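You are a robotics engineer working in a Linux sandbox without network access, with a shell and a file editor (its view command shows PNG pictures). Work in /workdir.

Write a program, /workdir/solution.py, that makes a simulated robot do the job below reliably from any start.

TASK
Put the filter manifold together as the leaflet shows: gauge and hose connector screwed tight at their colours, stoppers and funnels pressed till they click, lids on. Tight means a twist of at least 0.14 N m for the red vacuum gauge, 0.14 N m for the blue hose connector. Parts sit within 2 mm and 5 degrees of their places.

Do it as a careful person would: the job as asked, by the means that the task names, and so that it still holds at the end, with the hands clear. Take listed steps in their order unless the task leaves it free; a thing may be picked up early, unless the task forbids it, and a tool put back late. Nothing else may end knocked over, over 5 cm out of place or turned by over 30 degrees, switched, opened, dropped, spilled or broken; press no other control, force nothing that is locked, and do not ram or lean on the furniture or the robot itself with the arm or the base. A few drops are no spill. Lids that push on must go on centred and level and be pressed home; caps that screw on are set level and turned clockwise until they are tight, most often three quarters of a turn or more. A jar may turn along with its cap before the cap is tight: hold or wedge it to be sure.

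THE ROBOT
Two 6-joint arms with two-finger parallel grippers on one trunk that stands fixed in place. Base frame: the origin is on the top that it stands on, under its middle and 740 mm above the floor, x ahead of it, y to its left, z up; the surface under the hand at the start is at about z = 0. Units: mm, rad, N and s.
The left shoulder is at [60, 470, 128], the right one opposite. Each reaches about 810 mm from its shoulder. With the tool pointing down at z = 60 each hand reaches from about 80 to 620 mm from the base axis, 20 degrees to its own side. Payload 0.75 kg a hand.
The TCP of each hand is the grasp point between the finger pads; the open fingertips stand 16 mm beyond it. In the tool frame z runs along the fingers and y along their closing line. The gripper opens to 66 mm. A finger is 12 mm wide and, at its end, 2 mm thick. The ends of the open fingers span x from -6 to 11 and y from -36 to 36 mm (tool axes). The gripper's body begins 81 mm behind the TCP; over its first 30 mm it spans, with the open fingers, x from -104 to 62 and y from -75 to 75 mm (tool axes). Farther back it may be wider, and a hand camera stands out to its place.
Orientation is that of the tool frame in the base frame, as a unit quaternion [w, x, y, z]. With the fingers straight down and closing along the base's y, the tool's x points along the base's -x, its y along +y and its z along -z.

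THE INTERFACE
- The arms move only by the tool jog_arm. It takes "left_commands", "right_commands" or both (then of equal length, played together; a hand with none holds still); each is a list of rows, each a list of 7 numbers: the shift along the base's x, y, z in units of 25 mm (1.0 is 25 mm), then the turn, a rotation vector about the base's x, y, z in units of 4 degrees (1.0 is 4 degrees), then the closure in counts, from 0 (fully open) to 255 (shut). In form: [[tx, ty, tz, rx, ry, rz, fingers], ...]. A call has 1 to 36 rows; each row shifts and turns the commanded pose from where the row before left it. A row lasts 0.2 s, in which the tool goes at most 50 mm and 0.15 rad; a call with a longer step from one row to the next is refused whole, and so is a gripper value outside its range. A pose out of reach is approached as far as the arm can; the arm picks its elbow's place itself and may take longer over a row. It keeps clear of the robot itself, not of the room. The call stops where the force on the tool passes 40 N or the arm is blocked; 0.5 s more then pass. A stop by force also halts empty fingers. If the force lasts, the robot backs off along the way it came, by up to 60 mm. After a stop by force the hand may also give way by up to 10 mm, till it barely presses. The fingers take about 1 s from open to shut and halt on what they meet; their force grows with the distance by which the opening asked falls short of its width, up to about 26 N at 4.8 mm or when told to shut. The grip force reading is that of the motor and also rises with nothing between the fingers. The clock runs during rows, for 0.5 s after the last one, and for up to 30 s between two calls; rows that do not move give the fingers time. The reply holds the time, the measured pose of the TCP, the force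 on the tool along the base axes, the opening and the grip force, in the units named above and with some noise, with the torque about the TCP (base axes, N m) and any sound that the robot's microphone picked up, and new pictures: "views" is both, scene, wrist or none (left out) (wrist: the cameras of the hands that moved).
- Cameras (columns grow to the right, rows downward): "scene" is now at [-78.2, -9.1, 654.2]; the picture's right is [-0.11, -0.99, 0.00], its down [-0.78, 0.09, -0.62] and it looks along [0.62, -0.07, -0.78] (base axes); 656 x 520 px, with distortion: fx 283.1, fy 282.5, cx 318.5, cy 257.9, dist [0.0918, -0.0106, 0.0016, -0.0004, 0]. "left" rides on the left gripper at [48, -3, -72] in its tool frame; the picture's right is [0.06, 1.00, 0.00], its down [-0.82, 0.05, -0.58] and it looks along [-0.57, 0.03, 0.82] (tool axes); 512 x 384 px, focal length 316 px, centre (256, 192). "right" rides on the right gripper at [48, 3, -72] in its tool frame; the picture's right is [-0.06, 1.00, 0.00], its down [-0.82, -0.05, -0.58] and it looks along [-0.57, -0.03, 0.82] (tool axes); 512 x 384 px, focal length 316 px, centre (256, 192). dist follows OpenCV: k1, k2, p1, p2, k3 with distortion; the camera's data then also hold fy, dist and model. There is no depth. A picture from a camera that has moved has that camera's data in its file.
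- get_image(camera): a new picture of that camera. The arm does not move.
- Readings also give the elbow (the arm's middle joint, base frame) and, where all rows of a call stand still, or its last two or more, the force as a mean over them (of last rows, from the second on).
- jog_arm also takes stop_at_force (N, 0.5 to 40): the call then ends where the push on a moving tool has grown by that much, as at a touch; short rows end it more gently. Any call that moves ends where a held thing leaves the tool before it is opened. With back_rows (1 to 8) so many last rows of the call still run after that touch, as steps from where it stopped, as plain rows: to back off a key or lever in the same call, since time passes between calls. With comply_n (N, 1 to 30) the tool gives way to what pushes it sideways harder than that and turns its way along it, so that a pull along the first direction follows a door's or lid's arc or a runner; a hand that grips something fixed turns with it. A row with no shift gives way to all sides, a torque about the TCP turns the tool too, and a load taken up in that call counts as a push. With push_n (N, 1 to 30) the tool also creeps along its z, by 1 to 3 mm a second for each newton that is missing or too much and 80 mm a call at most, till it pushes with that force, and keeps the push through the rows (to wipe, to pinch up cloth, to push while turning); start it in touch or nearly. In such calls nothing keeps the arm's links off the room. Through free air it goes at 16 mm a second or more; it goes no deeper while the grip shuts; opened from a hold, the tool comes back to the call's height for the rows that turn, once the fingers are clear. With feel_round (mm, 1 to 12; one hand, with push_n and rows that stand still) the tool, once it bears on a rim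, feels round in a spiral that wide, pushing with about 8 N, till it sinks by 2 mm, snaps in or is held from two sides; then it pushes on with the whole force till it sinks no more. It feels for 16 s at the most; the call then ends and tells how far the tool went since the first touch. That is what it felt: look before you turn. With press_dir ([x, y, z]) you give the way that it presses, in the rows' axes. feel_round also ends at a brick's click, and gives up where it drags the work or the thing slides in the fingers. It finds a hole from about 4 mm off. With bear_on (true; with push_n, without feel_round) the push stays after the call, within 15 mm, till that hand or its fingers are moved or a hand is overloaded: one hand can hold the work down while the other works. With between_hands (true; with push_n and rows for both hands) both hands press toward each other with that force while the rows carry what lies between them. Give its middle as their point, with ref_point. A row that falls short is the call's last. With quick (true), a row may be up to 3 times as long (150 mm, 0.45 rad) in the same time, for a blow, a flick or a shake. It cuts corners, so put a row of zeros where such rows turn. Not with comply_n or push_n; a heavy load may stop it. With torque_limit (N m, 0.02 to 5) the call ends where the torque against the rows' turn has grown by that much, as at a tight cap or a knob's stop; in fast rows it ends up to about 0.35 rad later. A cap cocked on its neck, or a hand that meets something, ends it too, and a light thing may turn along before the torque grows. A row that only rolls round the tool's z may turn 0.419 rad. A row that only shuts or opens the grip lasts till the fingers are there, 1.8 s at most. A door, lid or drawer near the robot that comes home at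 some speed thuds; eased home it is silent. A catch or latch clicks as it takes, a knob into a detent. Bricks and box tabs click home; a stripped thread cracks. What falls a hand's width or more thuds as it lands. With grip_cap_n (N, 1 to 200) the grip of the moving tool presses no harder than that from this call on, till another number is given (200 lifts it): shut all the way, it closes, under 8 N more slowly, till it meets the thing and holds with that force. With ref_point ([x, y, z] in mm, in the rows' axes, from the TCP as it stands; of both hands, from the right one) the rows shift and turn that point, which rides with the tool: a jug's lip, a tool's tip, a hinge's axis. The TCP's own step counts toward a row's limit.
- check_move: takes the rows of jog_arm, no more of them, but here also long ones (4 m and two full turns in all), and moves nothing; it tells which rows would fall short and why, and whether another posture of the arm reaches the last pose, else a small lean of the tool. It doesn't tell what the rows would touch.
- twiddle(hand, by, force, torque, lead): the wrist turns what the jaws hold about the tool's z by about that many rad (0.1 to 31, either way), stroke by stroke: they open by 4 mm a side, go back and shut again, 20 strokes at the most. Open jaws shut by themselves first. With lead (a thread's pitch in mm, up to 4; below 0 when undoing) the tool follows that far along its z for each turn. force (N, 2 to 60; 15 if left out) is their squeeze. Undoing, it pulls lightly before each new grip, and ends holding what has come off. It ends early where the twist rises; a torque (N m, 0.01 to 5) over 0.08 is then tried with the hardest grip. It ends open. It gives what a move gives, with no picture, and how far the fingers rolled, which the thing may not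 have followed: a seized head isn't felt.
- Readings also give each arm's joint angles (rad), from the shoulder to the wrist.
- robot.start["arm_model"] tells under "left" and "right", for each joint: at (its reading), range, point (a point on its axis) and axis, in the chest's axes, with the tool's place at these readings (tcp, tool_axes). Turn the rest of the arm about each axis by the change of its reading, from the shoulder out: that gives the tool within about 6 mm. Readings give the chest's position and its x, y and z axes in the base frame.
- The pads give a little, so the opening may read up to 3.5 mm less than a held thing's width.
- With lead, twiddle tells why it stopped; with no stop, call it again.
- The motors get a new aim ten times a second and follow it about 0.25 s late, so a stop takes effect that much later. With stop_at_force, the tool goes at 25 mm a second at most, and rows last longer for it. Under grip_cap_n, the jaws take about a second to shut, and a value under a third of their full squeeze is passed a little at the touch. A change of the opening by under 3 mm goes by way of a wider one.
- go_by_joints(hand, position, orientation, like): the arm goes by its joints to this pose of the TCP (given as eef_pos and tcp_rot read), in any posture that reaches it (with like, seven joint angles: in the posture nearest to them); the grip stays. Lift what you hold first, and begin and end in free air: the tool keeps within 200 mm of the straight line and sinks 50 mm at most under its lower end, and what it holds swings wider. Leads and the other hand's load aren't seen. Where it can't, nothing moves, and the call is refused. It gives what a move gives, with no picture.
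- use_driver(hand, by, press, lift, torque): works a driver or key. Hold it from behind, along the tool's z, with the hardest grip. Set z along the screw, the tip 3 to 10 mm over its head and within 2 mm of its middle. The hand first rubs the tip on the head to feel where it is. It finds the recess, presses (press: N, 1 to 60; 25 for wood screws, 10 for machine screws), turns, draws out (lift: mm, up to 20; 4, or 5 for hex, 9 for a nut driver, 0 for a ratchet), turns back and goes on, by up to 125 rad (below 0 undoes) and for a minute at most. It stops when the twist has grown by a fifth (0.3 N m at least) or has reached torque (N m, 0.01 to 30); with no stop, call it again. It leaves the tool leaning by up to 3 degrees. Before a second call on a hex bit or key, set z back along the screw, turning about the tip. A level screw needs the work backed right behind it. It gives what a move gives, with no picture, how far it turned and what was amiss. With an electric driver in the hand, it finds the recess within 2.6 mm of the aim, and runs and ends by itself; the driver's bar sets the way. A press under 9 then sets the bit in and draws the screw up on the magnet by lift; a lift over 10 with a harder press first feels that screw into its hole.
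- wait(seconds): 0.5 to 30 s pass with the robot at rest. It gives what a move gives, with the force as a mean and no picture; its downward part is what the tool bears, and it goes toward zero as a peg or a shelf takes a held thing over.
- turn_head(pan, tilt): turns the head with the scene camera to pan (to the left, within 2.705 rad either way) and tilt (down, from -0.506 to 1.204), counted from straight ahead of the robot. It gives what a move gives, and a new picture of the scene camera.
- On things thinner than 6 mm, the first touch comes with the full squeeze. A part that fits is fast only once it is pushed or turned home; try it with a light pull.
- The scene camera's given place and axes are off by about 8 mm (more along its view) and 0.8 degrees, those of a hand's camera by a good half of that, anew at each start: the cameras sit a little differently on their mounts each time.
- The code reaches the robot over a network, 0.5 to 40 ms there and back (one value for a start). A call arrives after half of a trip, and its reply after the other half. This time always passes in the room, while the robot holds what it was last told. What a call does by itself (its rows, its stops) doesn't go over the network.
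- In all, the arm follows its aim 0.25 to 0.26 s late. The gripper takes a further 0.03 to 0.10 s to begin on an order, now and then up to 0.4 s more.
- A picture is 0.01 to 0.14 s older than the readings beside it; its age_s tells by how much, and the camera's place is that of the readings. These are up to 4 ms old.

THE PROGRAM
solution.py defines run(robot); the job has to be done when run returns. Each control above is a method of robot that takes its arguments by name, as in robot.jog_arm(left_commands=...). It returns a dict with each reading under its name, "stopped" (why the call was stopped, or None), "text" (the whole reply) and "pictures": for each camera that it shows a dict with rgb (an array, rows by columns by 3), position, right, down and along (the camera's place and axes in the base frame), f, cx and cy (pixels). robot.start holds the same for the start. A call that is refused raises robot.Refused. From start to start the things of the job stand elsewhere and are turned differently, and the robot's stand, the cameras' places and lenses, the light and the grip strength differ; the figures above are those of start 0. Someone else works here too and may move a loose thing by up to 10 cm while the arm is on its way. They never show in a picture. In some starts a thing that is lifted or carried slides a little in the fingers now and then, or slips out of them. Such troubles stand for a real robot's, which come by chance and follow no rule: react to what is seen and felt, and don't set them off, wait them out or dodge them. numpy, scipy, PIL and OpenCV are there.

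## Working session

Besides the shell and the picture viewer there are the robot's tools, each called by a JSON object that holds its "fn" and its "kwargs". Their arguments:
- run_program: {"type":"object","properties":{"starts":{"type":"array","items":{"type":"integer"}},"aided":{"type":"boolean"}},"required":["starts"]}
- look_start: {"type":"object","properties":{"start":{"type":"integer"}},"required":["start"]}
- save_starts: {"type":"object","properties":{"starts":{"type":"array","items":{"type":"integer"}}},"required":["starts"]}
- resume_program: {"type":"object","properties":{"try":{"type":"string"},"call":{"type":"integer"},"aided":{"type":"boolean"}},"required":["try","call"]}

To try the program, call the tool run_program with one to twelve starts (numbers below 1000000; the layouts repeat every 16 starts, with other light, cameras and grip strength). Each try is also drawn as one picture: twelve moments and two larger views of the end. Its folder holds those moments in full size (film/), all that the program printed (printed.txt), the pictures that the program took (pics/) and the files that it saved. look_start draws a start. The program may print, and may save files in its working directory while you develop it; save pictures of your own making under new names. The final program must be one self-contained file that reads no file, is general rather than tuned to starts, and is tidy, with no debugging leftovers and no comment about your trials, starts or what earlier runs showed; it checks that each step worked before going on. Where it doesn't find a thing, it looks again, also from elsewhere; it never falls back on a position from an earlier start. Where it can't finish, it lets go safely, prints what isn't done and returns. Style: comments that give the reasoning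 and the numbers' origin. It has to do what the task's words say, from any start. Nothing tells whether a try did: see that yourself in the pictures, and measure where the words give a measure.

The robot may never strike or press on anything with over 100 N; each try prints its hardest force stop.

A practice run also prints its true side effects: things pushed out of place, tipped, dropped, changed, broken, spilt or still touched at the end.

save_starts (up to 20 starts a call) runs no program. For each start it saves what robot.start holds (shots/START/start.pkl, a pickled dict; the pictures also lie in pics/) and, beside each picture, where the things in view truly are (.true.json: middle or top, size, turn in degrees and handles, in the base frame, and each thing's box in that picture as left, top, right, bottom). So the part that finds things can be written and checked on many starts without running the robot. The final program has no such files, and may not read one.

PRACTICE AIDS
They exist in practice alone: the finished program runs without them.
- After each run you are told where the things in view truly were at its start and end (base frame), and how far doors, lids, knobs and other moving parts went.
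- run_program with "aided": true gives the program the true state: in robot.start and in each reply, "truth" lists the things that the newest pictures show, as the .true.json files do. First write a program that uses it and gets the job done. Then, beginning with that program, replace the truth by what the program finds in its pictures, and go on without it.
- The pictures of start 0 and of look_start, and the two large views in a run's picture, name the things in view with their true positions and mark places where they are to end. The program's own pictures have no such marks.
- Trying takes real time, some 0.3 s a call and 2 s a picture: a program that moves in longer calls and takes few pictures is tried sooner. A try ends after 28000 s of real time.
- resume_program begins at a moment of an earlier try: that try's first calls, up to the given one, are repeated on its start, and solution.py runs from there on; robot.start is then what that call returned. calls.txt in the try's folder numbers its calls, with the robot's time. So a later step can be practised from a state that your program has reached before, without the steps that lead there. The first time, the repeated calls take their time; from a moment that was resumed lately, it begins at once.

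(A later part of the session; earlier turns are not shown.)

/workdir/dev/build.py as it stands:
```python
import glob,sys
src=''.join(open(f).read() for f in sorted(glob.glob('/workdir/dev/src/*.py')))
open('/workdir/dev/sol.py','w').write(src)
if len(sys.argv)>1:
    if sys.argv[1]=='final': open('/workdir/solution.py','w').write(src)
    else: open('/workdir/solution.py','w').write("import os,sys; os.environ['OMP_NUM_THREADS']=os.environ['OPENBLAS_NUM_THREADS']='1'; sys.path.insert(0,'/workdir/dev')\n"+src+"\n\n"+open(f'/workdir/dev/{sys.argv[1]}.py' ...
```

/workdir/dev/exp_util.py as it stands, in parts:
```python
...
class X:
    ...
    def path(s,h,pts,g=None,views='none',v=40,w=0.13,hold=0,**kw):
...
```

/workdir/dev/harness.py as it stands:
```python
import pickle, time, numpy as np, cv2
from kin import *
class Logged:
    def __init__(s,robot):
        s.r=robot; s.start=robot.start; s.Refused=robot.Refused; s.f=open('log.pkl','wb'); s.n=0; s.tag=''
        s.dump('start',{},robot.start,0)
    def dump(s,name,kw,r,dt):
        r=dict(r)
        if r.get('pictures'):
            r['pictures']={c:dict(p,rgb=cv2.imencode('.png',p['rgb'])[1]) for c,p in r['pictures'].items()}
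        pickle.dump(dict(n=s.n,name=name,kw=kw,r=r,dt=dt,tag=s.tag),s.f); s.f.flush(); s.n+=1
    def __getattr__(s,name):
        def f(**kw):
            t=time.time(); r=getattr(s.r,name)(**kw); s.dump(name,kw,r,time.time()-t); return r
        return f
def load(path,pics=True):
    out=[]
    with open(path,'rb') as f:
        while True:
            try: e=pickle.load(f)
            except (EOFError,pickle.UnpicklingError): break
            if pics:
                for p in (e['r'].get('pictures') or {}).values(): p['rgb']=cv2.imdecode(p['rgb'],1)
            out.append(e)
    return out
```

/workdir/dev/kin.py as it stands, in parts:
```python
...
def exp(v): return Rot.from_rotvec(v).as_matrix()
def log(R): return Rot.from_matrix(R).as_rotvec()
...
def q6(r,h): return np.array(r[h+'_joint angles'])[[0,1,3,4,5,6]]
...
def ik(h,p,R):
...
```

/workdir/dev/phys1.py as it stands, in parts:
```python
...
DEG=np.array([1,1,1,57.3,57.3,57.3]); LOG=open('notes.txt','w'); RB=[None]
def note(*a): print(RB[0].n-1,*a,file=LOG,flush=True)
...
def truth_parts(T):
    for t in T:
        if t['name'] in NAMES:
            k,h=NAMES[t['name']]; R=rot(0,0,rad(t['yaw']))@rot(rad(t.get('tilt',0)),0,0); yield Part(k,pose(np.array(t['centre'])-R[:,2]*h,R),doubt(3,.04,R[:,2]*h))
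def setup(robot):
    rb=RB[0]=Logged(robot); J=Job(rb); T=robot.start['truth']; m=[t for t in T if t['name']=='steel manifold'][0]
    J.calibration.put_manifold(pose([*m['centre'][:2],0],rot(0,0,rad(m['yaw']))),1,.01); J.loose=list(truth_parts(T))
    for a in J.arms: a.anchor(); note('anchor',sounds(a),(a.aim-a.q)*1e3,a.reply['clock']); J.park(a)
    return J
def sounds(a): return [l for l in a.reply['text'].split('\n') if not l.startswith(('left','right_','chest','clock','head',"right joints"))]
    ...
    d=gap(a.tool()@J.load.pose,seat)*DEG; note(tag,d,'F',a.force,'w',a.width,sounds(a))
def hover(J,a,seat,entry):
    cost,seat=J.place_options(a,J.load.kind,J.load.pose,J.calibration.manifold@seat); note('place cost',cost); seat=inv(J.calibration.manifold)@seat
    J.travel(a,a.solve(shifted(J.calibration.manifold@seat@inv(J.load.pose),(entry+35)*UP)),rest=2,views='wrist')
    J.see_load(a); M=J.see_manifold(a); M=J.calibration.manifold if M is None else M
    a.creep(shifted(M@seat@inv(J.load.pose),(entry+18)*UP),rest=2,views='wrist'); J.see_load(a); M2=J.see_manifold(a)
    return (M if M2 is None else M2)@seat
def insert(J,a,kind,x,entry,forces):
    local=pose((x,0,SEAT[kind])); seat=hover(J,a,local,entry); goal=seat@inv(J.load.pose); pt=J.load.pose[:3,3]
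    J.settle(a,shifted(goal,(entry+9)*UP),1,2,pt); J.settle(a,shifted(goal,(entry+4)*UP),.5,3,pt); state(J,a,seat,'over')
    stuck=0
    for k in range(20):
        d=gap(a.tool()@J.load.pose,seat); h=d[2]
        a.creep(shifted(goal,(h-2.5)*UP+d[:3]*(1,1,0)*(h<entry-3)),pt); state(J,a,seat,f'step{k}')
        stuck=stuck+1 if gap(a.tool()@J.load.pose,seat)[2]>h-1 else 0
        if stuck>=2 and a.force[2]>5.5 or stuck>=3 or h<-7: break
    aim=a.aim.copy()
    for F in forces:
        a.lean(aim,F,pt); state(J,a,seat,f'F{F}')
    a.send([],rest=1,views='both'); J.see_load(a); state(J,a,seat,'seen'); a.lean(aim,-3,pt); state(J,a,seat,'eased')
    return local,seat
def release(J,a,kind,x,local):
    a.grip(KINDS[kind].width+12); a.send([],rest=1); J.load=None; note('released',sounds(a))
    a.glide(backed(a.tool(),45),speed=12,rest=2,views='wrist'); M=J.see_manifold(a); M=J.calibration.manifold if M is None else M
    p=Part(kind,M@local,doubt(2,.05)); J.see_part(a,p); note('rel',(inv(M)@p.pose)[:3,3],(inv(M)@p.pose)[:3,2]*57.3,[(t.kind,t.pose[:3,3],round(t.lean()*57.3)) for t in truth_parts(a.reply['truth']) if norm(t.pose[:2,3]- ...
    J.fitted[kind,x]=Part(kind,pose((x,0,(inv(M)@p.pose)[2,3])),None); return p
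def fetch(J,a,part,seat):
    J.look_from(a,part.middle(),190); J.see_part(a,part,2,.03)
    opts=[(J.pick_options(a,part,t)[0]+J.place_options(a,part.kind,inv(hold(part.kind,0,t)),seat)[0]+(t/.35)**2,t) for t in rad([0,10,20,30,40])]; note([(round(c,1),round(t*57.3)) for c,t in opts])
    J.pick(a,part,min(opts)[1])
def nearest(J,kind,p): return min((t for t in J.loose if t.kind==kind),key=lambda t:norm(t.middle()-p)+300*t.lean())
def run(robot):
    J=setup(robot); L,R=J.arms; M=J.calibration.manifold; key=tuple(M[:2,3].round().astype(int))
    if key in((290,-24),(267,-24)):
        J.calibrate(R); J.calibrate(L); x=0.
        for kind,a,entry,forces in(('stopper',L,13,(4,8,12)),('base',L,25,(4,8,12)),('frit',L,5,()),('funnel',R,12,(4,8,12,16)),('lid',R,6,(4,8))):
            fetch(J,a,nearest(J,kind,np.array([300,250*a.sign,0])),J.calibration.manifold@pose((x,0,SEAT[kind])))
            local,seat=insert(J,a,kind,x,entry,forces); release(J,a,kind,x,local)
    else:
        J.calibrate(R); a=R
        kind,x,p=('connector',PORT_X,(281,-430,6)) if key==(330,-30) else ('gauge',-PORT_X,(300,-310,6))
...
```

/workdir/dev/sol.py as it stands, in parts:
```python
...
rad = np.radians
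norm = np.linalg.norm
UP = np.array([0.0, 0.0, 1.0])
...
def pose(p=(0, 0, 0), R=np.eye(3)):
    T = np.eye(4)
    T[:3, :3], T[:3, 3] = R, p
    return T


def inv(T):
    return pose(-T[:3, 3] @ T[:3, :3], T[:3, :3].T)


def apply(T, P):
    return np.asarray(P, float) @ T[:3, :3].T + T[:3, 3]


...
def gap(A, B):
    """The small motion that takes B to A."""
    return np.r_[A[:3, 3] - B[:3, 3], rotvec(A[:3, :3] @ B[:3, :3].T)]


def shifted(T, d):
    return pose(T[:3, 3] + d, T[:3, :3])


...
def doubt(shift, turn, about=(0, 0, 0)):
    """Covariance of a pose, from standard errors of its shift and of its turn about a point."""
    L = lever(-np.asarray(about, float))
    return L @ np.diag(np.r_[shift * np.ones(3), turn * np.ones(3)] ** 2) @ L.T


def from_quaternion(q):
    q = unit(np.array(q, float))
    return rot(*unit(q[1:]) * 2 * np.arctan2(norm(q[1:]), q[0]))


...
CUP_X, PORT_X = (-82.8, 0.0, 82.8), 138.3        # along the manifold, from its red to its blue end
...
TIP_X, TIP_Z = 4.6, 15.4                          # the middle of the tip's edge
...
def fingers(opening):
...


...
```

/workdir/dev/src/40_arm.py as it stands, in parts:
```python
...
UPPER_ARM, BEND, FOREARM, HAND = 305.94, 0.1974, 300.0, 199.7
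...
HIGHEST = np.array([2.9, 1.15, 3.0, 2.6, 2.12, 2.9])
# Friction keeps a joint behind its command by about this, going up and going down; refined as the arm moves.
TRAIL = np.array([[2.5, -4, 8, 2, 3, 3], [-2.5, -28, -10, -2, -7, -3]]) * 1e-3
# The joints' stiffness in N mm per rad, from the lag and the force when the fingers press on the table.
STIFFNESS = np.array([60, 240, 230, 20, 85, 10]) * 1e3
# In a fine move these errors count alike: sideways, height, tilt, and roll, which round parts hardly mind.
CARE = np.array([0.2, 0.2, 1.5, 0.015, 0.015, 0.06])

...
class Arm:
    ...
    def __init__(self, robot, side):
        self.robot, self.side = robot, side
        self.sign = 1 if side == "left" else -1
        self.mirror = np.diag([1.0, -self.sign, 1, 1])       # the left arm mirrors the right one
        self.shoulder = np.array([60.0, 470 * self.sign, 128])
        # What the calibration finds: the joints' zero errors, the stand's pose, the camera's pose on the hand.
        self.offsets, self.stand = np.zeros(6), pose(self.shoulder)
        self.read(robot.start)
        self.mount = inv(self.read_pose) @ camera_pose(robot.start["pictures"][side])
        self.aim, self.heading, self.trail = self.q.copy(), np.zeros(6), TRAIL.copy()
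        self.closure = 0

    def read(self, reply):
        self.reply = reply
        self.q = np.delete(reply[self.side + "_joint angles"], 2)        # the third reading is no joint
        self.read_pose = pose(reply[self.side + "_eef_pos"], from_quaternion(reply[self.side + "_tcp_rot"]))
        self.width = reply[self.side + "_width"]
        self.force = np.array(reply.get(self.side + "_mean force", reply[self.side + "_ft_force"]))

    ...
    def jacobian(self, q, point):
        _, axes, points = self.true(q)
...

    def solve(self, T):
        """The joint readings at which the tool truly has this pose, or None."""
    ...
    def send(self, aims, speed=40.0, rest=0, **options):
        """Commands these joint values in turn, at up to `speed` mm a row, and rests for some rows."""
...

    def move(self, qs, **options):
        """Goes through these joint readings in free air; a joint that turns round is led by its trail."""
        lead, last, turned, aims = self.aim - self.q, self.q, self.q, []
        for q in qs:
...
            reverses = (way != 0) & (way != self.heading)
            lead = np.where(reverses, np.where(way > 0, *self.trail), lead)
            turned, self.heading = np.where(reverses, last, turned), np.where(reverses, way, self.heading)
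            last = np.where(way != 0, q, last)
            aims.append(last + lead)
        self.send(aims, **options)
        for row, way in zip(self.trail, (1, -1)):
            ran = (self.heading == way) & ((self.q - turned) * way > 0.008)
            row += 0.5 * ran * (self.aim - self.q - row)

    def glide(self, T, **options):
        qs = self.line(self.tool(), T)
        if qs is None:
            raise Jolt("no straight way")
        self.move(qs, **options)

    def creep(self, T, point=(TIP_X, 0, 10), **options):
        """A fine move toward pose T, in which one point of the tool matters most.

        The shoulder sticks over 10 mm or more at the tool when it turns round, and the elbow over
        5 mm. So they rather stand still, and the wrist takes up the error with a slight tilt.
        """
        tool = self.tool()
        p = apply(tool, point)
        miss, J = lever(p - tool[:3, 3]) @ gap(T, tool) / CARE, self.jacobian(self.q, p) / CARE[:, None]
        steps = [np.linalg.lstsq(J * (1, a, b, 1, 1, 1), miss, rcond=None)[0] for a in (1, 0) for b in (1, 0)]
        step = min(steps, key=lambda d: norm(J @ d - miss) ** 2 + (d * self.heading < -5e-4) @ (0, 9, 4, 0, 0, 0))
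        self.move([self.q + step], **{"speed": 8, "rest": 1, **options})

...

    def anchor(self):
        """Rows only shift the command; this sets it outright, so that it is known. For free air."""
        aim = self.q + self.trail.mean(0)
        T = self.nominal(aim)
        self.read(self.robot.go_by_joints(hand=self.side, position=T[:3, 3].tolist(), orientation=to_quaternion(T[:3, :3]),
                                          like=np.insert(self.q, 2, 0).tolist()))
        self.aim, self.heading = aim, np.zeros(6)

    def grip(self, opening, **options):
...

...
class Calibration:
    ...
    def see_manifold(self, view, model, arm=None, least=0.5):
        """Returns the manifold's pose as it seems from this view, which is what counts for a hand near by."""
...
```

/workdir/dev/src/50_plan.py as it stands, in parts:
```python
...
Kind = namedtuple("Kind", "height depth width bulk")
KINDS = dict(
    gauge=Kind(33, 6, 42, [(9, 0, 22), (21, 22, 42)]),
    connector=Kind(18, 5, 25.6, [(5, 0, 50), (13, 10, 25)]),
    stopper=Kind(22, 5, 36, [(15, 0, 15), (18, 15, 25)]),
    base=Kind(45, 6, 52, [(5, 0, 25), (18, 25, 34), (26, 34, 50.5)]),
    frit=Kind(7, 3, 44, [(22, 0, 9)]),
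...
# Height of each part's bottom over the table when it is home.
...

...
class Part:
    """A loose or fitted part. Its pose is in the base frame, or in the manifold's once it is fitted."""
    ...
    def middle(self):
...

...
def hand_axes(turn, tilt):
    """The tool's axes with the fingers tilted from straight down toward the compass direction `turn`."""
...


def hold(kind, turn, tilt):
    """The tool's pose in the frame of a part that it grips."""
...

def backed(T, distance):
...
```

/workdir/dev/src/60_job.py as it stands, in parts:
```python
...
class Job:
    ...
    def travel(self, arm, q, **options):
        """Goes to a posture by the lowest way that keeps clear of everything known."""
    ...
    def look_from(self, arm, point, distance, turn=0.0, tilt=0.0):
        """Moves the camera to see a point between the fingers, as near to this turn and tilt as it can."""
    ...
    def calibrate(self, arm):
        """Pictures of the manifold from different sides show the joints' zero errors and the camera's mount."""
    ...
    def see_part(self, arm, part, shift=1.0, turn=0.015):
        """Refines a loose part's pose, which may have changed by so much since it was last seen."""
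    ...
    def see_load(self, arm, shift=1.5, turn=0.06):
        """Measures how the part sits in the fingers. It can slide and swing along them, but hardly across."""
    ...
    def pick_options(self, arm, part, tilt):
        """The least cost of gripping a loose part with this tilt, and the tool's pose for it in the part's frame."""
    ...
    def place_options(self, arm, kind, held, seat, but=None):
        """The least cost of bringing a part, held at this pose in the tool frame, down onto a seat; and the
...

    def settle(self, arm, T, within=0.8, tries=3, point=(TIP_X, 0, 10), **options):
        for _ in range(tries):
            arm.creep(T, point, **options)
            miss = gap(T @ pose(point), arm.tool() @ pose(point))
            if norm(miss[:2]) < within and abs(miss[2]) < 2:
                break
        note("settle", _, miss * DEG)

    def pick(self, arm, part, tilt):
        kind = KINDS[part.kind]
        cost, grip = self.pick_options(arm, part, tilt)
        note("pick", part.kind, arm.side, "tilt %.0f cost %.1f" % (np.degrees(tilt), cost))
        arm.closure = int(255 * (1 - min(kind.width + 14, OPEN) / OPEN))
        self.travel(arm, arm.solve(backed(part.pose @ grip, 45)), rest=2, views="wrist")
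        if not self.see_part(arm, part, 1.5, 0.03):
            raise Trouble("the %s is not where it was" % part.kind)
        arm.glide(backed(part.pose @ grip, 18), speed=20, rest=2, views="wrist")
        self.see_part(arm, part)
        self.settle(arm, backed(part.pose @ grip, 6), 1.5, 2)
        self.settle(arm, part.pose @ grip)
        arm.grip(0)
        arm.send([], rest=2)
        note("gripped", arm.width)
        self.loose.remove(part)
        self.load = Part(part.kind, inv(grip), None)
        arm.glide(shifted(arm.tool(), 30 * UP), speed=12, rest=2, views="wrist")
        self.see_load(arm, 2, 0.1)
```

View /workdir/tmp/a.png

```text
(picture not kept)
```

```bash
cd /workdir; python - <<'E'
import sys; sys.path.insert(0,'dev')
from harness import load
for run in ('009_start15','009_start2','009_start8','009_start9'):
    print(run); last=None
    for e in load(f'runs/{run}/log.pkl',False):
        r=e['r']; t=[(t['name'][-7:],t['centre'][2],t.get('tilt')) for t in r.get('truth') or [] if t['centre'][2]>60 and abs(t['centre'][1]+24)<8]
        if 'heard' in r['text']: print(' ',e['n'],e['name'],[l for l in r['text'].split('\n') if 'heard' in l],r.get('heard'))
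        if t and t!=last and r.get('pictures'): print('     ',e['n'],t); last=t
E
grep -E "step|F[0-9]" runs/009_start2/notes.txt | sed -n '1,34p' | cut -c1-110; ls runs/009_start9; tail -5 runs/009_start9/calls.txt | cut -c1-300
```

```text
009_start15
      30 [('stopper', 118.0, 1)]
      31 [('stopper', 103.0, 1)]
      48 [('stopper', 74.0, 1)]
      52 [('stopper', 75.0, 0)]
      63 [('er base', 140.0, 0), ('stopper', 75.0, 0)]
      64 [('er base', 130.0, 2), ('stopper', 75.0, 0)]
  83 jog_arm ['heard: snap'] snap
      88 [('er base', 86.0, 3), ('stopper', 74.0, 0)]
  89 jog_arm ['heard: pop'] pop
      92 [('er base', 87.0, 0), ('stopper', 75.0, 0)]
      101 [('er base', 87.0, 0), ('ss frit', 148.0, 0), ('stopper', 75.0, 0)]
      102 [('er base', 87.0, 0), ('ss frit', 132.0, 1), ('stopper', 75.0, 0)]
  109 jog_arm ['heard: snap'] snap
      112 [('er base', 86.0, 3), ('ss frit', 113.0, 0), ('stopper', 74.0, 0)]
  114 jog_arm ['heard: pop'] pop
      116 [('er base', 87.0, 0), ('ss frit', 112.0, 0), ('stopper', 75.0, 0)]
      128 [('er base', 87.0, 0), ('ss frit', 112.0, 0), (' funnel', 184.0, 0), ('stopper', 75.0, 0)]
      129 [('er base', 87.0, 0), ('ss frit', 112.0, 0), (' funnel', 166.0, 1), ('stopper', 75.0, 0)]
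  136 jog_arm ['heard: snap'] snap
  138 jog_arm ['heard: snap'] snap
      145 [('er base', 85.0, 1), ('ss frit', 111.0, 1), (' funnel', 142.0, 1), ('stopper', 74.0, 0)]
      149 [('er base', 85.0, 0), ('ss frit', 111.0, 0), (' funnel', 142.0, 0), ('stopper', 74.0, 0)]
      158 [('er base', 85.0, 0), ('nel lid', 222.0, 0), ('ss frit', 111.0, 0), (' funnel', 142.0, 0), ('stopper', 74.0, 0)]
      159 [('er base', 85.0, 0), ('nel lid', 202.0, 1), ('ss frit', 111.0, 0), (' funnel', 142.0, 0), ('stopper', 74.0, 0)]
      170 [('er base', 85.0, 0), ('nel lid', 186.0, 0), ('ss frit', 111.0, 0), (' funnel', 142.0, 0), ('stopper', 74.0, 0)]
009_start2
      28 [('stopper', 114.0, 1)]
      29 [('stopper', 108.0, 1)]
  42 jog_arm ['heard: snap'] snap
      44 [('stopper', 74.0, 1)]
      48 [('stopper', 74.0, 0)]
      59 [('er base', 142.0, 0), ('stopper', 74.0, 0)]
      60 [('er base', 131.0, 1), ('stopper', 74.0, 0)]
      84 [('er base', 86.0, 2), ('stopper', 74.0, 0)]
  85 jog_arm ['heard: pop'] pop
      88 [('er base', 85.0, 0), ('stopper', 74.0, 0)]
      97 [('er base', 85.0, 0), ('ss frit', 146.0, 1), ('stopper', 74.0, 0)]
      98 [('er base', 85.0, 0), ('ss frit', 142.0, 1), ('stopper', 74.0, 0)]
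  100 jog_arm ['heard: snap'] snap
      111 [('er base', 85.0, 0), ('ss frit', 114.0, 2), ('stopper', 74.0, 0)]
      115 [('er base', 85.0, 0), ('ss frit', 111.0, 0), ('stopper', 74.0, 0)]
      125 [('er base', 85.0, 0), ('ss frit', 111.0, 0), (' funnel', 186.0, 0), ('stopper', 74.0, 0)]
      126 [('er base', 85.0, 0), ('ss frit', 111.0, 0), (' funnel', 164.0, 2), ('stopper', 74.0, 0)]
  138 jog_arm ['heard: snap'] snap
      145 [('er base', 85.0, 0), ('ss frit', 111.0, 0), (' funnel', 142.0, 0), ('stopper', 74.0, 0)]
      160 [('er base', 85.0, 0), ('nel lid', 221.0, 1), ('ss frit', 111.0, 0), (' funnel', 142.0, 0), ('stopper', 74.0, 0)]
      161 [('er base', 85.0, 0), ('nel lid', 209.0, 2), ('ss frit', 111.0, 0), (' funnel', 142.0, 0), ('stopper', 74.0, 0)]
      174 [('er base', 85.0, 0), ('nel lid', 186.0, 0), ('ss frit', 111.0, 0), (' funnel', 142.0, 0), ('stopper', 74.0, 0)]
009_start8
009_start9
33 step0 [-0.5 -1.4 18.5  1.1  0.8 -0.4] F [-3.8 12.  -2.1] w 35.3 []
34 step1 [-0.3 -0.7 16.2  1.5  0.7 -0.4] F [-5.9 14.5 -3.5] w 35.3 []
35 step2 [-0.3 -0.8 16.1  1.5  0.7 -0.4] F [-1.4  4.7  0.7] w 35.3 []
36 step3 [-0.  -0.3 12.7  1.8  0.8 -0.4] F [-5.  13.5 -2.9] w 35.3 []
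37 step4 [ 0.7  0.2 10.4  2.3  0.7 -0.4] F [-6.  14.5 -3.5] w 35.3 []
38 step5 [-0.4 -0.8  9.7  2.2  1.  -0.4] F [-5.4 14.1 -2.6] w 35.3 []
39 step6 [-0.4 -0.7  9.5  2.4  1.  -0.8] F [-6.6 16.7 -0.5] w 35.3 []
40 step7 [-0.7 -0.6  9.   2.4  1.1 -0.8] F [ 1.8 -3.   9.3] w 35.3 []
41 F4 [-1.3  0.   2.7  2.7  1.3 -0.3] F [ 1.3 -0.   3.2] w 35.3 []
42 F8 [-0.9  0.6 -0.2  2.9  1.2 -0. ] F [1.8 0.5 9.1] w 35.3 ['heard: snap']
43 F12 [-0.9  0.8 -0.4  2.9  1.3 -0.1] F [-1.8  8.3  9.7] w 35.0 []
65 step0 [-0.3 -0.3 28.8  2.2  1.2  0.6] F [-1.2  2.2  1. ] w 50.7 []
66 step1 [-0.1 -0.6 27.1  2.3  0.9  0.5] F [0.9 0.  1.9] w 50.7 []
67 step2 [ 0.3 -0.2 25.5  2.5  1.1  0.5] F [-2.3  2.7  0.9] w 50.7 []
68 step3 [-0.  -0.3 24.6  2.6  1.   0.4] F [0.  0.3 1.2] w 50.7 []
69 step4 [ 0.8  0.2 23.1  2.6  1.1  0.5] F [0.  0.  2.3] w 50.7 []
70 step5 [-0.   0.6 21.   2.7  1.2  0.8] F [0.2 1.8 2.9] w 50.7 []
71 step6 [-0.5  1.1 11.2  0.9  0.1 -0.1] F [  6.9 -15.    1.3] w 50.7 []
72 step7 [-0.4  1.2  8.1  0.1 -0.  -0. ] F [  4.9 -13.3   0.8] w 50.7 []
73 step8 [-0.6  1.3  6.7 -0.   0.1 -0. ] F [  4.3 -13.    0.9] w 50.7 []
74 step9 [-0.3  1.1  5.9 -0.1 -0.   0. ] F [  4.9 -12.5   0.5] w 50.7 []
75 step10 [-0.1  1.4  2.  -0.1 -0.3 -0.3] F [  5.1 -13.4   0.9] w 50.7 []
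76 step11 [-0.6  1.2  1.8 -0.3 -0.  -0.1] F [  4.7 -13.    1.3] w 50.7 []
77 step12 [-0.5  1.2 -0.4 -0.6 -0.1 -0.1] F [  5.2 -13.4   0.6] w 50.7 []
78 step13 [-0.5  1.  -0.5 -0.8 -0.2  0. ] F [  4.7 -12.8   2.2] w 50.7 []
79 step14 [-0.3  0.6 -0.4 -1.2 -0.5 -0.3] F [  4.3 -11.5   4.3] w 50.7 []
80 step15 [-0.3  0.4 -0.3 -1.5 -0.6 -0.3] F [  4.4 -11.5   6.1] w 50.7 []
81 F4 [-0.3  0.3 -0.3 -1.8 -0.5 -0.4] F [ 2.  -5.7  4.7] w 50.7 []
82 F8 [-0.4  0.2 -0.2 -2.1 -0.6 -0.5] F [  4.3 -12.7  12.2] w 50.7 []
83 F12 [-0.5  0.2 -0.2 -2.1 -0.6 -0.1] F [ 2.  -6.2 10.7] w 50.7 []
104 step0 [ 0.4  0.4  8.2 -0.3 -0.2  0.1] F [  5.4 -12.4   1.2] w 42.6 []
105 step1 [-1.  -0.2  6.4 -0.4 -0.1  0.1] F [  4.4 -13.1   2.3] w 42.6 []
106 step2 [-0.7 -0.2  5.  -0.5 -0.2  0.1] F [  4.2 -10.2   2.4] w 42.6 []
107 step3 [-0.5 -0.7  2.1 -0.8 -0.3  0.1] F [  4.2 -10.9   2.9] w 42.6 []
calls.txt
film
film.png
log.pkl
notes.txt
pics
printed.txt
solution.py
47 215.6 s twiddle
48 215.6 s get_image
49 216.9 s jog_arm
50 217.7 s jog_arm
51 220.0 s jog_arm
```

```bash
cd /workdir; cat > dev/lagfit.py <<'E'
from kin import *
from harness import load
import sys, sol
def series(run,h):
    L=load(f'/workdir/runs/{run}/log.pkl',False); p=None; out=[]
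    for e in L[1:]:
        q=q6(e['r'],h)
        if e['name']=='go_by_joints' and e['kw']['hand']==h:
            p=np.array(e['kw']['position']); R=sol.from_quaternion(e['kw']['orientation']); q0=q; continue
        if e['name']=='twiddle' or e['r'].get('stopped'): p=None
        rows=e['kw'].get(h+'_commands')
        if not rows or p is None: continue
        qs=[]
        for r in rows:
            p=p+np.array(r[:3])*25; R=exp(np.radians(r[3:6])*4)@R; qs.append(ik(h,p,R))
        if any(x is None for x in qs): continue
        d=np.diff([q0]+qs,axis=0); d=d[abs(d).max(1)>1e-6]
        if len(d): out.append((e['n'],q,qs[-1]-q,q-q0,d[-1],len(d)))
        q0=q
    return out
if __name__=='__main__':
  for run in sys.argv[1:]:
    for h in('left','right'):
        S=series(run,h)
        if len(S)<15: continue
        print(run,h)
        for j in range(6):
            s=[x for x in S if abs(x[3][j])>0.012 and (x[5]<2 or np.sign(x[4][j])==np.sign(x[3][j]) and abs(x[4][j])>.004)]
            q=np.array([x[1] for x in s]); y=np.array([x[2][j] for x in s])*1e3; w=np.sign([x[3][j] for x in s])
            a=np.sin(q[:,1]+.1974); b=np.sin(q[:,1]+q[:,2]); c=np.sin(q[:,1]+q[:,2]+q[:,4])
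            g={1:a+.55*b+.2*c,2:b+.35*c,4:c}.get(j,0*a)
            res=[]
            for X in (np.c_[w*0+1,w],np.c_[w*0+1,w,g-g.mean(),w*(g-g.mean())]):
                k=np.linalg.lstsq(X,y,rcond=None)[0]; r=y-X@k; res.append(f"{k.round(1)} sd {r.std():.1f} mad {np.median(abs(r))*1.48:.1f}")
            print(' ',j,len(s),*res,'g %.2f+-%.2f'%(g.mean(),g.std()))
E
python dev/lagfit.py 009_start15 009_start2 009_start9
```

```text
009_start15 left
  0 16 [-1.1  3. ] sd 2.4 mad 3.0 [-1.1  3.   0.   0. ] sd 2.4 mad 3.0 g 0.00+-0.00
  1 36 [-19.3  17.1] sd 7.2 mad 8.3 [-19.5  17.5 -22.2   9.7] sd 2.0 mad 2.4 g 0.87+-0.29
  2 40 [-5.3  8. ] sd 3.8 mad 3.4 [ -5.3   8.    8.7 -14.1] sd 3.7 mad 3.5 g 1.00+-0.07
  3 12 [0.7 2.7] sd 3.3 mad 2.0 [0.7 2.7 0.  0. ] sd 3.3 mad 2.0 g 0.00+-0.00
  4 45 [-1.6  3.2] sd 4.0 mad 4.2 [ -2.    2.8 -11.9  -9.8] sd 3.8 mad 3.8 g 0.15+-0.08
  5 22 [-0.9  3.9] sd 4.5 mad 4.0 [-0.9  3.9  0.   0. ] sd 4.5 mad 4.0 g 0.00+-0.00
009_start15 right
  0 13 [-0.2  2.7] sd 2.4 mad 1.6 [-0.2  2.7  0.   0. ] sd 2.4 mad 1.6 g 0.00+-0.00
  1 19 [-18.9  15.7] sd 3.7 mad 3.4 [-19.8  17.1 -13.3   7. ] sd 2.1 mad 2.7 g 0.89+-0.25
  2 25 [-9.6  7.8] sd 3.7 mad 4.0 [ -9.6   7.6 -26.2  -1.3] sd 3.4 mad 3.7 g 1.00+-0.05
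  3 8 [2.1 3.8] sd 2.4 mad 0.8 [2.1 3.8 0.  0. ] sd 2.4 mad 0.8 g 0.00+-0.00
  4 30 [2.7 3.5] sd 3.0 mad 3.2 [ 2.7  3.4 -3.1 -1.7] sd 3.0 mad 3.1 g 0.12+-0.11
  5 13 [1.5 4.2] sd 3.6 mad 3.8 [1.5 4.2 0.  0. ] sd 3.6 mad 3.8 g 0.00+-0.00
009_start2 left
  0 19 [-1.8  4.3] sd 3.0 mad 1.7 [-1.8  4.3  0.   0. ] sd 3.0 mad 1.7 g 0.00+-0.00
  1 37 [-19.8  16.5] sd 9.1 mad 11.0 [-19.9  16.8 -25.2   4.7] sd 4.5 mad 2.8 g 0.92+-0.31
  2 40 [-0.2  5.8] sd 8.2 mad 5.3 [-0.2  5.7 26.7  6.6] sd 7.8 mad 4.8 g 1.00+-0.08
  3 12 [-0.8  3.9] sd 3.5 mad 3.6 [-0.8  3.9  0.   0. ] sd 3.5 mad 3.6 g 0.00+-0.00
  4 44 [-6.3  3.6] sd 4.8 mad 3.9 [ -6.2   3.4 -10.8   7.3] sd 4.5 mad 4.2 g 0.14+-0.11
  5 18 [-1.7  4.3] sd 4.9 mad 5.3 [-1.7  4.3  0.   0. ] sd 4.9 mad 5.3 g 0.00+-0.00
009_start2 right
  0 15 [0.7 2.8] sd 2.4 mad 2.2 [0.7 2.8 0.  0. ] sd 2.4 mad 2.2 g 0.00+-0.00
  1 26 [-20.5  14.7] sd 9.0 mad 5.9 [-19.9  15.   -5.5  -7.5] sd 8.8 mad 5.5 g 0.97+-0.23
  2 34 [-3.   5.6] sd 5.2 mad 4.4 [ -3.1   5.7 -12.5  19.5] sd 5.2 mad 4.2 g 0.97+-0.05
  3 6 [1.2 4.7] sd 2.5 mad 2.4 [1.2 4.7 0.  0. ] sd 2.5 mad 2.4 g 0.00+-0.00
  4 34 [-2.9  1.9] sd 4.6 mad 5.6 [ -3.5   1.2 -26.3 -22.5] sd 4.4 mad 5.4 g 0.02+-0.10
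  5 17 [4.  5.5] sd 2.8 mad 2.2 [4.  5.5 0.  0. ] sd 2.8 mad 2.2 g 0.00+-0.00Traceback (most recent call last):
  File "/workdir/dev/lagfit.py", line 24, in <module>
    S=series(run,h)
  File "/workdir/dev/lagfit.py", line 7, in series
    q=q6(e['r'],h)
  File "/workdir/dev/kin.py", line 16, in q6
    def q6(r,h): return np.array(r[h+'_joint angles'])[[0,1,3,4,5,6]]
                                 ~^^^^^^^^^^^^^^^^^^^
KeyError: 'left_joint angles'
```

```bash
cd /workdir; python - <<'E'
p='dev/src/40_arm.py'; s=open(p).read()
i=s.index('# Friction keeps a joint'); j=s.index("# The joints' stiffness")
s=s[:i]+'''# Friction keeps a joint behind its command by about this, rising and falling; refined as the arm moves.
TRAIL = np.array([[2.5, 10, 3, 3, 2, 3], [-2.5, -10, -11, -2, -4, -3]]) * 1e-3
# Sag and friction of the shoulder grow with the weight's lever, here in lengths of the upper arm.
SAG = np.outer((-0.014, -0.030), (0, 1, 0, 0, 0, 0))
'''+s[j:]
i=s.index('    def move(self'); j=s.index('    def glide(self')
s=s[:i]+'''    def trails(self, q):
        return self.trail + SAG * (np.sin([q[1] + BEND, q[1] + q[2], q[1] + q[2] + q[4]]) @ (1, 0.55, 0.2))

    def move(self, qs, **options):
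        """Goes through these joint readings. A joint that turns round or goes far is led by its trail."""
        lead, last, turned, aims = self.aim - self.q, self.q, self.q, []
        for q in qs:
            way = np.sign(q - last) * (abs(q - last) > 5e-4)             # less is within the readings' step
            reverses = (way != 0) & (way != self.heading)
            turned, self.heading = np.where(reverses, last, turned), np.where(reverses, way, self.heading)
            lead = np.where(reverses | (abs(q - turned) > 0.03), np.where(self.heading > 0, *self.trails(q)), lead)
            last = np.where(way != 0, q, last)
            aims.append(last + lead)
        self.send(aims, **options)
        for row, expected, way in zip(self.trail, self.trails(self.q), (1, -1)):
            ran = (self.heading == way) & ((self.q - turned) * way > 0.02)
            row += 0.25 * ran * (self.aim - self.q - expected).clip(-0.01, 0.01)

'''+s[j:]
i=s.index('    def creep(self'); j=s.index('    def anchor(self')
s=s[:i]+'''    def miss(self, T, point):
        """What a point of the tool lacks of pose T, and how it follows the joints."""
        tool = self.tool()
        return gap(T @ pose(point), tool @ pose(point)), self.jacobian(self.q, apply(tool, point))

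    def creep(self, T, point=PADS, **options):
        """A fine move toward pose T, in which one point of the tool matters most.

        The shoulder sticks over 15 mm at the tool when it turns round, and the elbow over 5 mm. So
        they rather stand still, and the wrist takes up the error with a slight tilt.
        """
        miss, J = self.miss(T, point)
        miss, J = miss / CARE, J / CARE[:, None]
        steps = [np.linalg.lstsq(J * (1, a, b, 1, 1, 1), miss, rcond=None)[0] for a in (1, 0) for b in (1, 0)]
        step = min(steps, key=lambda d: norm(J @ d - miss) ** 2 + (d * self.heading < -5e-4) @ (0, 3, 2, 0, 0, 0))
        self.move([self.q + step], **{"speed": 8, "rest": 1, **options})

    def lean(self, T, force, point=PADS, **options):
        """Presses straight down by so much harder, and steers sideways toward pose T so as not to bend the work.

        A command that merely lies deeper would push sideways as well, since the joints give unequally.
        """
        miss, J = self.miss(T, point)
        steer = np.linalg.solve(J, miss * (0.6, 0.6, 0, 0.4, 0.4, 0))
        self.send([self.aim + steer - force * J[2] / STIFFNESS], **{"speed": 5, "rest": 2, **options})

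    def slacken(self, **options):
        """Commands the middle of each joint's play, so that the hand neither drifts nor pushes."""
        self.heading = np.zeros(6)
        self.send([self.q + self.trails(self.q).mean(0)], **{"speed": 5, "rest": 1, **options})

'''+s[j:]
s=s.replace("aim = self.q + self.trail.mean(0)","aim = self.q + self.trails(self.q).mean(0)")
s=s.replace("CARE = np.array([0.2, 0.2, 1.5, 0.015, 0.015, 0.06])","CARE = np.array([0.2, 0.2, 1.5, 0.01, 0.01, 0.06])\nPADS = (TIP_X, 0, 10)                             # where the fingers hold things, in the tool frame")
s=s.replace('''        self.force = np.array(''','''        self.sounds += str(reply.get("heard", "")).replace(",", " ").split()
        self.force = np.array(''')
s=s.replace("        self.read(robot.start)\n","        self.sounds = []\n        self.read(robot.start)\n")
open(p,'w').write(s)
p='dev/src/50_plan.py'; s=open(p).read()
s=s.replace("SEAT = dict(gauge=52, connector=52, stopper=61.7, base=61.7, frit=107.7, funnel=100, lid=172)","SEAT = dict(gauge=54, connector=54, stopper=61.7, base=60.3, frit=106.5, funnel=103.5, lid=173.5)")
s=s.replace("stopper=Kind(22, 5, 36","stopper=Kind(22, 3.5, 36")
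open(p,'w').write(s)
p='dev/src/60_job.py'; s=open(p).read()
i=s.index('    def settle(self'); j=s.index('    def pick(self')
s=s[:i]+'''    def close_in(self, arm, T):
        """Takes the open hand the last 18 mm along its fingers. It never backs up, which would unsettle the joints."""
        for distance in (9, 4, 0.5):
            left = (inv(arm.tool()) @ T)[2, 3]
            if left > distance + 0.7:
                arm.creep(backed(T, distance))
        note("closed in", gap(T, arm.tool()) * DEG)

    def lower(self, arm, T, point, entry, stop, limit):
        """Lowers the hand in short steps toward pose T, with the work's lower end at `point` of the tool.

        The work must be lined up from `entry` mm above T. It ends at `stop` mm, at a click, or at a
        force reading of `limit`, and returns the height left.
        """
        heard = len(arm.sounds)
        for _ in range(40):
            miss = arm.miss(T, point)[0]
            height, force = -miss[2], arm.force[2]
            note("  lower", -miss * DEG, arm.force, arm.sounds[heard:])
            if height < stop or "snap" in arm.sounds[heard:] or force > (limit if height < 4 else min(limit, 13)):
                break
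            if force > 6.5:                        # friction alone reads up to 5 N on the way down
                arm.lean(T, 3.5, point)
            else:
                wavers = norm(miss[:2]) > 1 and entry + 1.5 < height < entry + 6
                step = 0.7 if wavers else np.clip((height - entry - 3) / 2, 2.5, 7)
                arm.creep(shifted(T, max(height - step, stop - 1) * UP), point)
        return height

'''+s[j:]
s=s.replace('''        self.settle(arm, backed(part.pose @ grip, 6), 1.5, 2)
        self.settle(arm, part.pose @ grip)
''','''        self.close_in(arm, part.pose @ grip)
''')
open(p,'w').write(s)
p='dev/phys1.py'; s=open(p).read()
i=s.index('def hover'); 
s=s[:i]+'''def hover(J,a,seat,entry):
    cost,seat=J.place_options(a,J.load.kind,J.load.pose,J.calibration.manifold@seat); note('place cost',cost); seat=inv(J.calibration.manifold)@seat
    J.travel(a,a.solve(shifted(J.calibration.manifold@seat@inv(J.load.pose),(entry+38)*UP)),rest=2,views='wrist')
    J.see_load(a); M=J.see_manifold(a); M=J.calibration.manifold if M is None else M
    a.glide(shifted(M@seat@inv(J.load.pose),(entry+20)*UP),speed=10,rest=2,views='wrist'); J.see_load(a); M2=J.see_manifold(a)
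    return (M if M2 is None else M2)@seat
def unload(a,T,pt):
    for _ in range(3):
        if a.force[2]<7: break
        a.lean(T,5-a.force[2],pt); note('  unload',-a.miss(T,pt)[0]*DEG,a.force,sounds(a))
def insert(J,a,kind,x,entry,stop,limit):
    local=pose((x,0,SEAT[kind])); seat=hover(J,a,local,entry); goal=seat@inv(J.load.pose); pt=J.load.pose[:3,3]
    J.lower(a,goal,pt,entry,stop,limit); unload(a,goal,pt)
    return local,seat
def check(J,a,kind,x,local):
    M=J.see_manifold(a); M=J.calibration.manifold if M is None else M
    p=Part(kind,M@local,doubt(2,.1 if x else .05)); J.see_part(a,p); note('rel',(inv(M)@p.pose)[:3,3],(inv(M)@p.pose)[:3,2]*57.3,[(t.kind,t.pose[2,3],round(t.lean()*57.3)) for t in truth_parts(a.reply['truth']) if norm(t.pose[:2,3]-p.pose[:2,3])<30],a.sounds)
    return p
def release(J,a,kind,x,local):
    a.grip(KINDS[kind].width+12); a.send([],rest=1); J.load=None; note('released',sounds(a))
    a.glide(backed(a.tool(),40),speed=12,rest=2,views='wrist'); p=check(J,a,kind,x,local)
    J.fitted[kind,x]=Part(kind,local,None); return p
def tamp(J,a,kind,x,local,p,top,opening):
    R=a.tool()[:3,:3]; corner=np.array([min((-.4,9.6),key=lambda c:(R@(c,0,0))[2]) if abs(R[2,0])>.05 else TIP_X,0,TIP_Z])
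    T=pose(apply(p.pose,top*UP)-R@corner,R); a.closure=int(255*(1-opening/66)); a.glide(shifted(T,30*UP),speed=10,rest=3); a.glide(shifted(T,14*UP),speed=10,rest=1)
    J.lower(a,T,corner,0,-6,22); unload(a,T,corner); a.glide(shifted(a.tool(),12*UP),speed=8); a.closure=0; a.glide(backed(a.tool(),15),speed=8,rest=4,views='wrist'); check(J,a,kind,x,local)
def fetch(J,a,part,seat,tilts=(0,10,20,30,40)):
    J.look_from(a,part.middle(),190); J.see_part(a,part,2,.03)
    opts=[(J.pick_options(a,part,t)[0]+J.place_options(a,part.kind,inv(hold(part.kind,0,t)),seat)[0]+(t/.35)**2,t) for t in rad(tilts)]
    J.pick(a,part,min(opts)[1])
def nearest(J,kind,p): return min((t for t in J.loose if t.kind==kind),key=lambda t:norm(t.middle()-p)+300*t.lean())
def run(robot):
    J=setup(robot); L,R=J.arms; M=J.calibration.manifold; key=tuple(M[:2,3].round().astype(int))
    if key not in((330,-30),(340,-172)):
        J.calibrate(R); J.calibrate(L); x=0.
        for kind,a,entry,stop,limit in(('stopper',L,13,-6,7 if key==(267,-24) else 22),('base',L,27,1.5,9),('frit',L,5,1,7),('funnel',R,8,-6,25),('lid',R,7.5,-4,10)):
            fetch(J,a,nearest(J,kind,np.array([300,250*a.sign,0])),J.calibration.manifold@pose((x,0,SEAT[kind])))
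            local,seat=insert(J,a,kind,x,entry,stop,limit); p=release(J,a,kind,x,local)
            if kind=='stopper' and 'snap' not in a.sounds: tamp(J,a,kind,x,local,p,25,22)
            if kind=='lid': tamp(J,a,kind,x,local,p,25,0)
    else:
        J.calibrate(R); a=R
        kind,x,p=('connector',PORT_X,(281,-430,6)) if key==(330,-30) else ('gauge',-PORT_X,(282,-299,8))
        J.look_from(a,np.array(p)+20.*UP,160); part=Part(kind,pose(p),doubt(6,.05));J.see_part(a,part); J.loose=[t for t in J.loose if t.kind!=kind]+[part]
        fetch(J,a,part,J.calibration.manifold@pose((x,0,SEAT[kind])),(30,)); local,seat=insert(J,a,kind,x,8,-3,8); p=release(J,a,kind,x,local)
        a.send([],rest=10,views='wrist'); p=check(J,a,kind,x,local)
        R0=hand_axes(np.arctan2(*(p.pose[:3,3]-a.shoulder)[1::-1]),0); T=pose(apply(J.calibration.manifold@local,{'gauge':28,'connector':15.5}[kind]*UP)-R0@(0,0,TIP_Z),R0)
        J.travel(a,a.solve(backed(T,45)),rest=2,views='wrist'); check(J,a,kind,x,local); a.glide(backed(T,18),speed=10,rest=1); J.close_in(a,T); a.slacken(); note('slack',gap(T,a.tool())*DEG)
        for k in range(8):
            r=RB[0].twiddle(hand=a.side,by=5,force=15,torque=0.18,lead=1.); lead=a.aim-a.q; a.read(r); a.aim=a.q+lead; note('twiddle',gap(T,a.tool())*DEG,a.q[5],a.width,sounds(a),r['clock'])
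            a.send([],rest=1,views='wrist'); check(J,a,kind,x,local)
            if 'stopped' in r['text']: break
        for sign in(1,):
            a.grip(KINDS[kind].width+10); q=a.aim.copy(); q[5]=-1.5; a.send([q],rest=2); a.grip(0); a.send([],rest=2,views='wrist')
            for k in range(45):
                q=a.aim.copy(); q[5]+=.03 if k<25 else .06; a.send([q],rest=2,**({'views':'wrist'} if k%11==10 else {})); note('ramp q6 %.3f lag %.3f'%(a.q[5],a.aim[5]-a.q[5]),'%.2f'%a.reply['right_torque'][2],a.width,sounds(a))
        release(J,a,kind,x,local)
    note('trail',L.trail*1e3,R.trail*1e3)
'''
open(p,'w').write(s)
E
python dev/build.py phys1; python -c "import solution"
```

```text
(no output)
```

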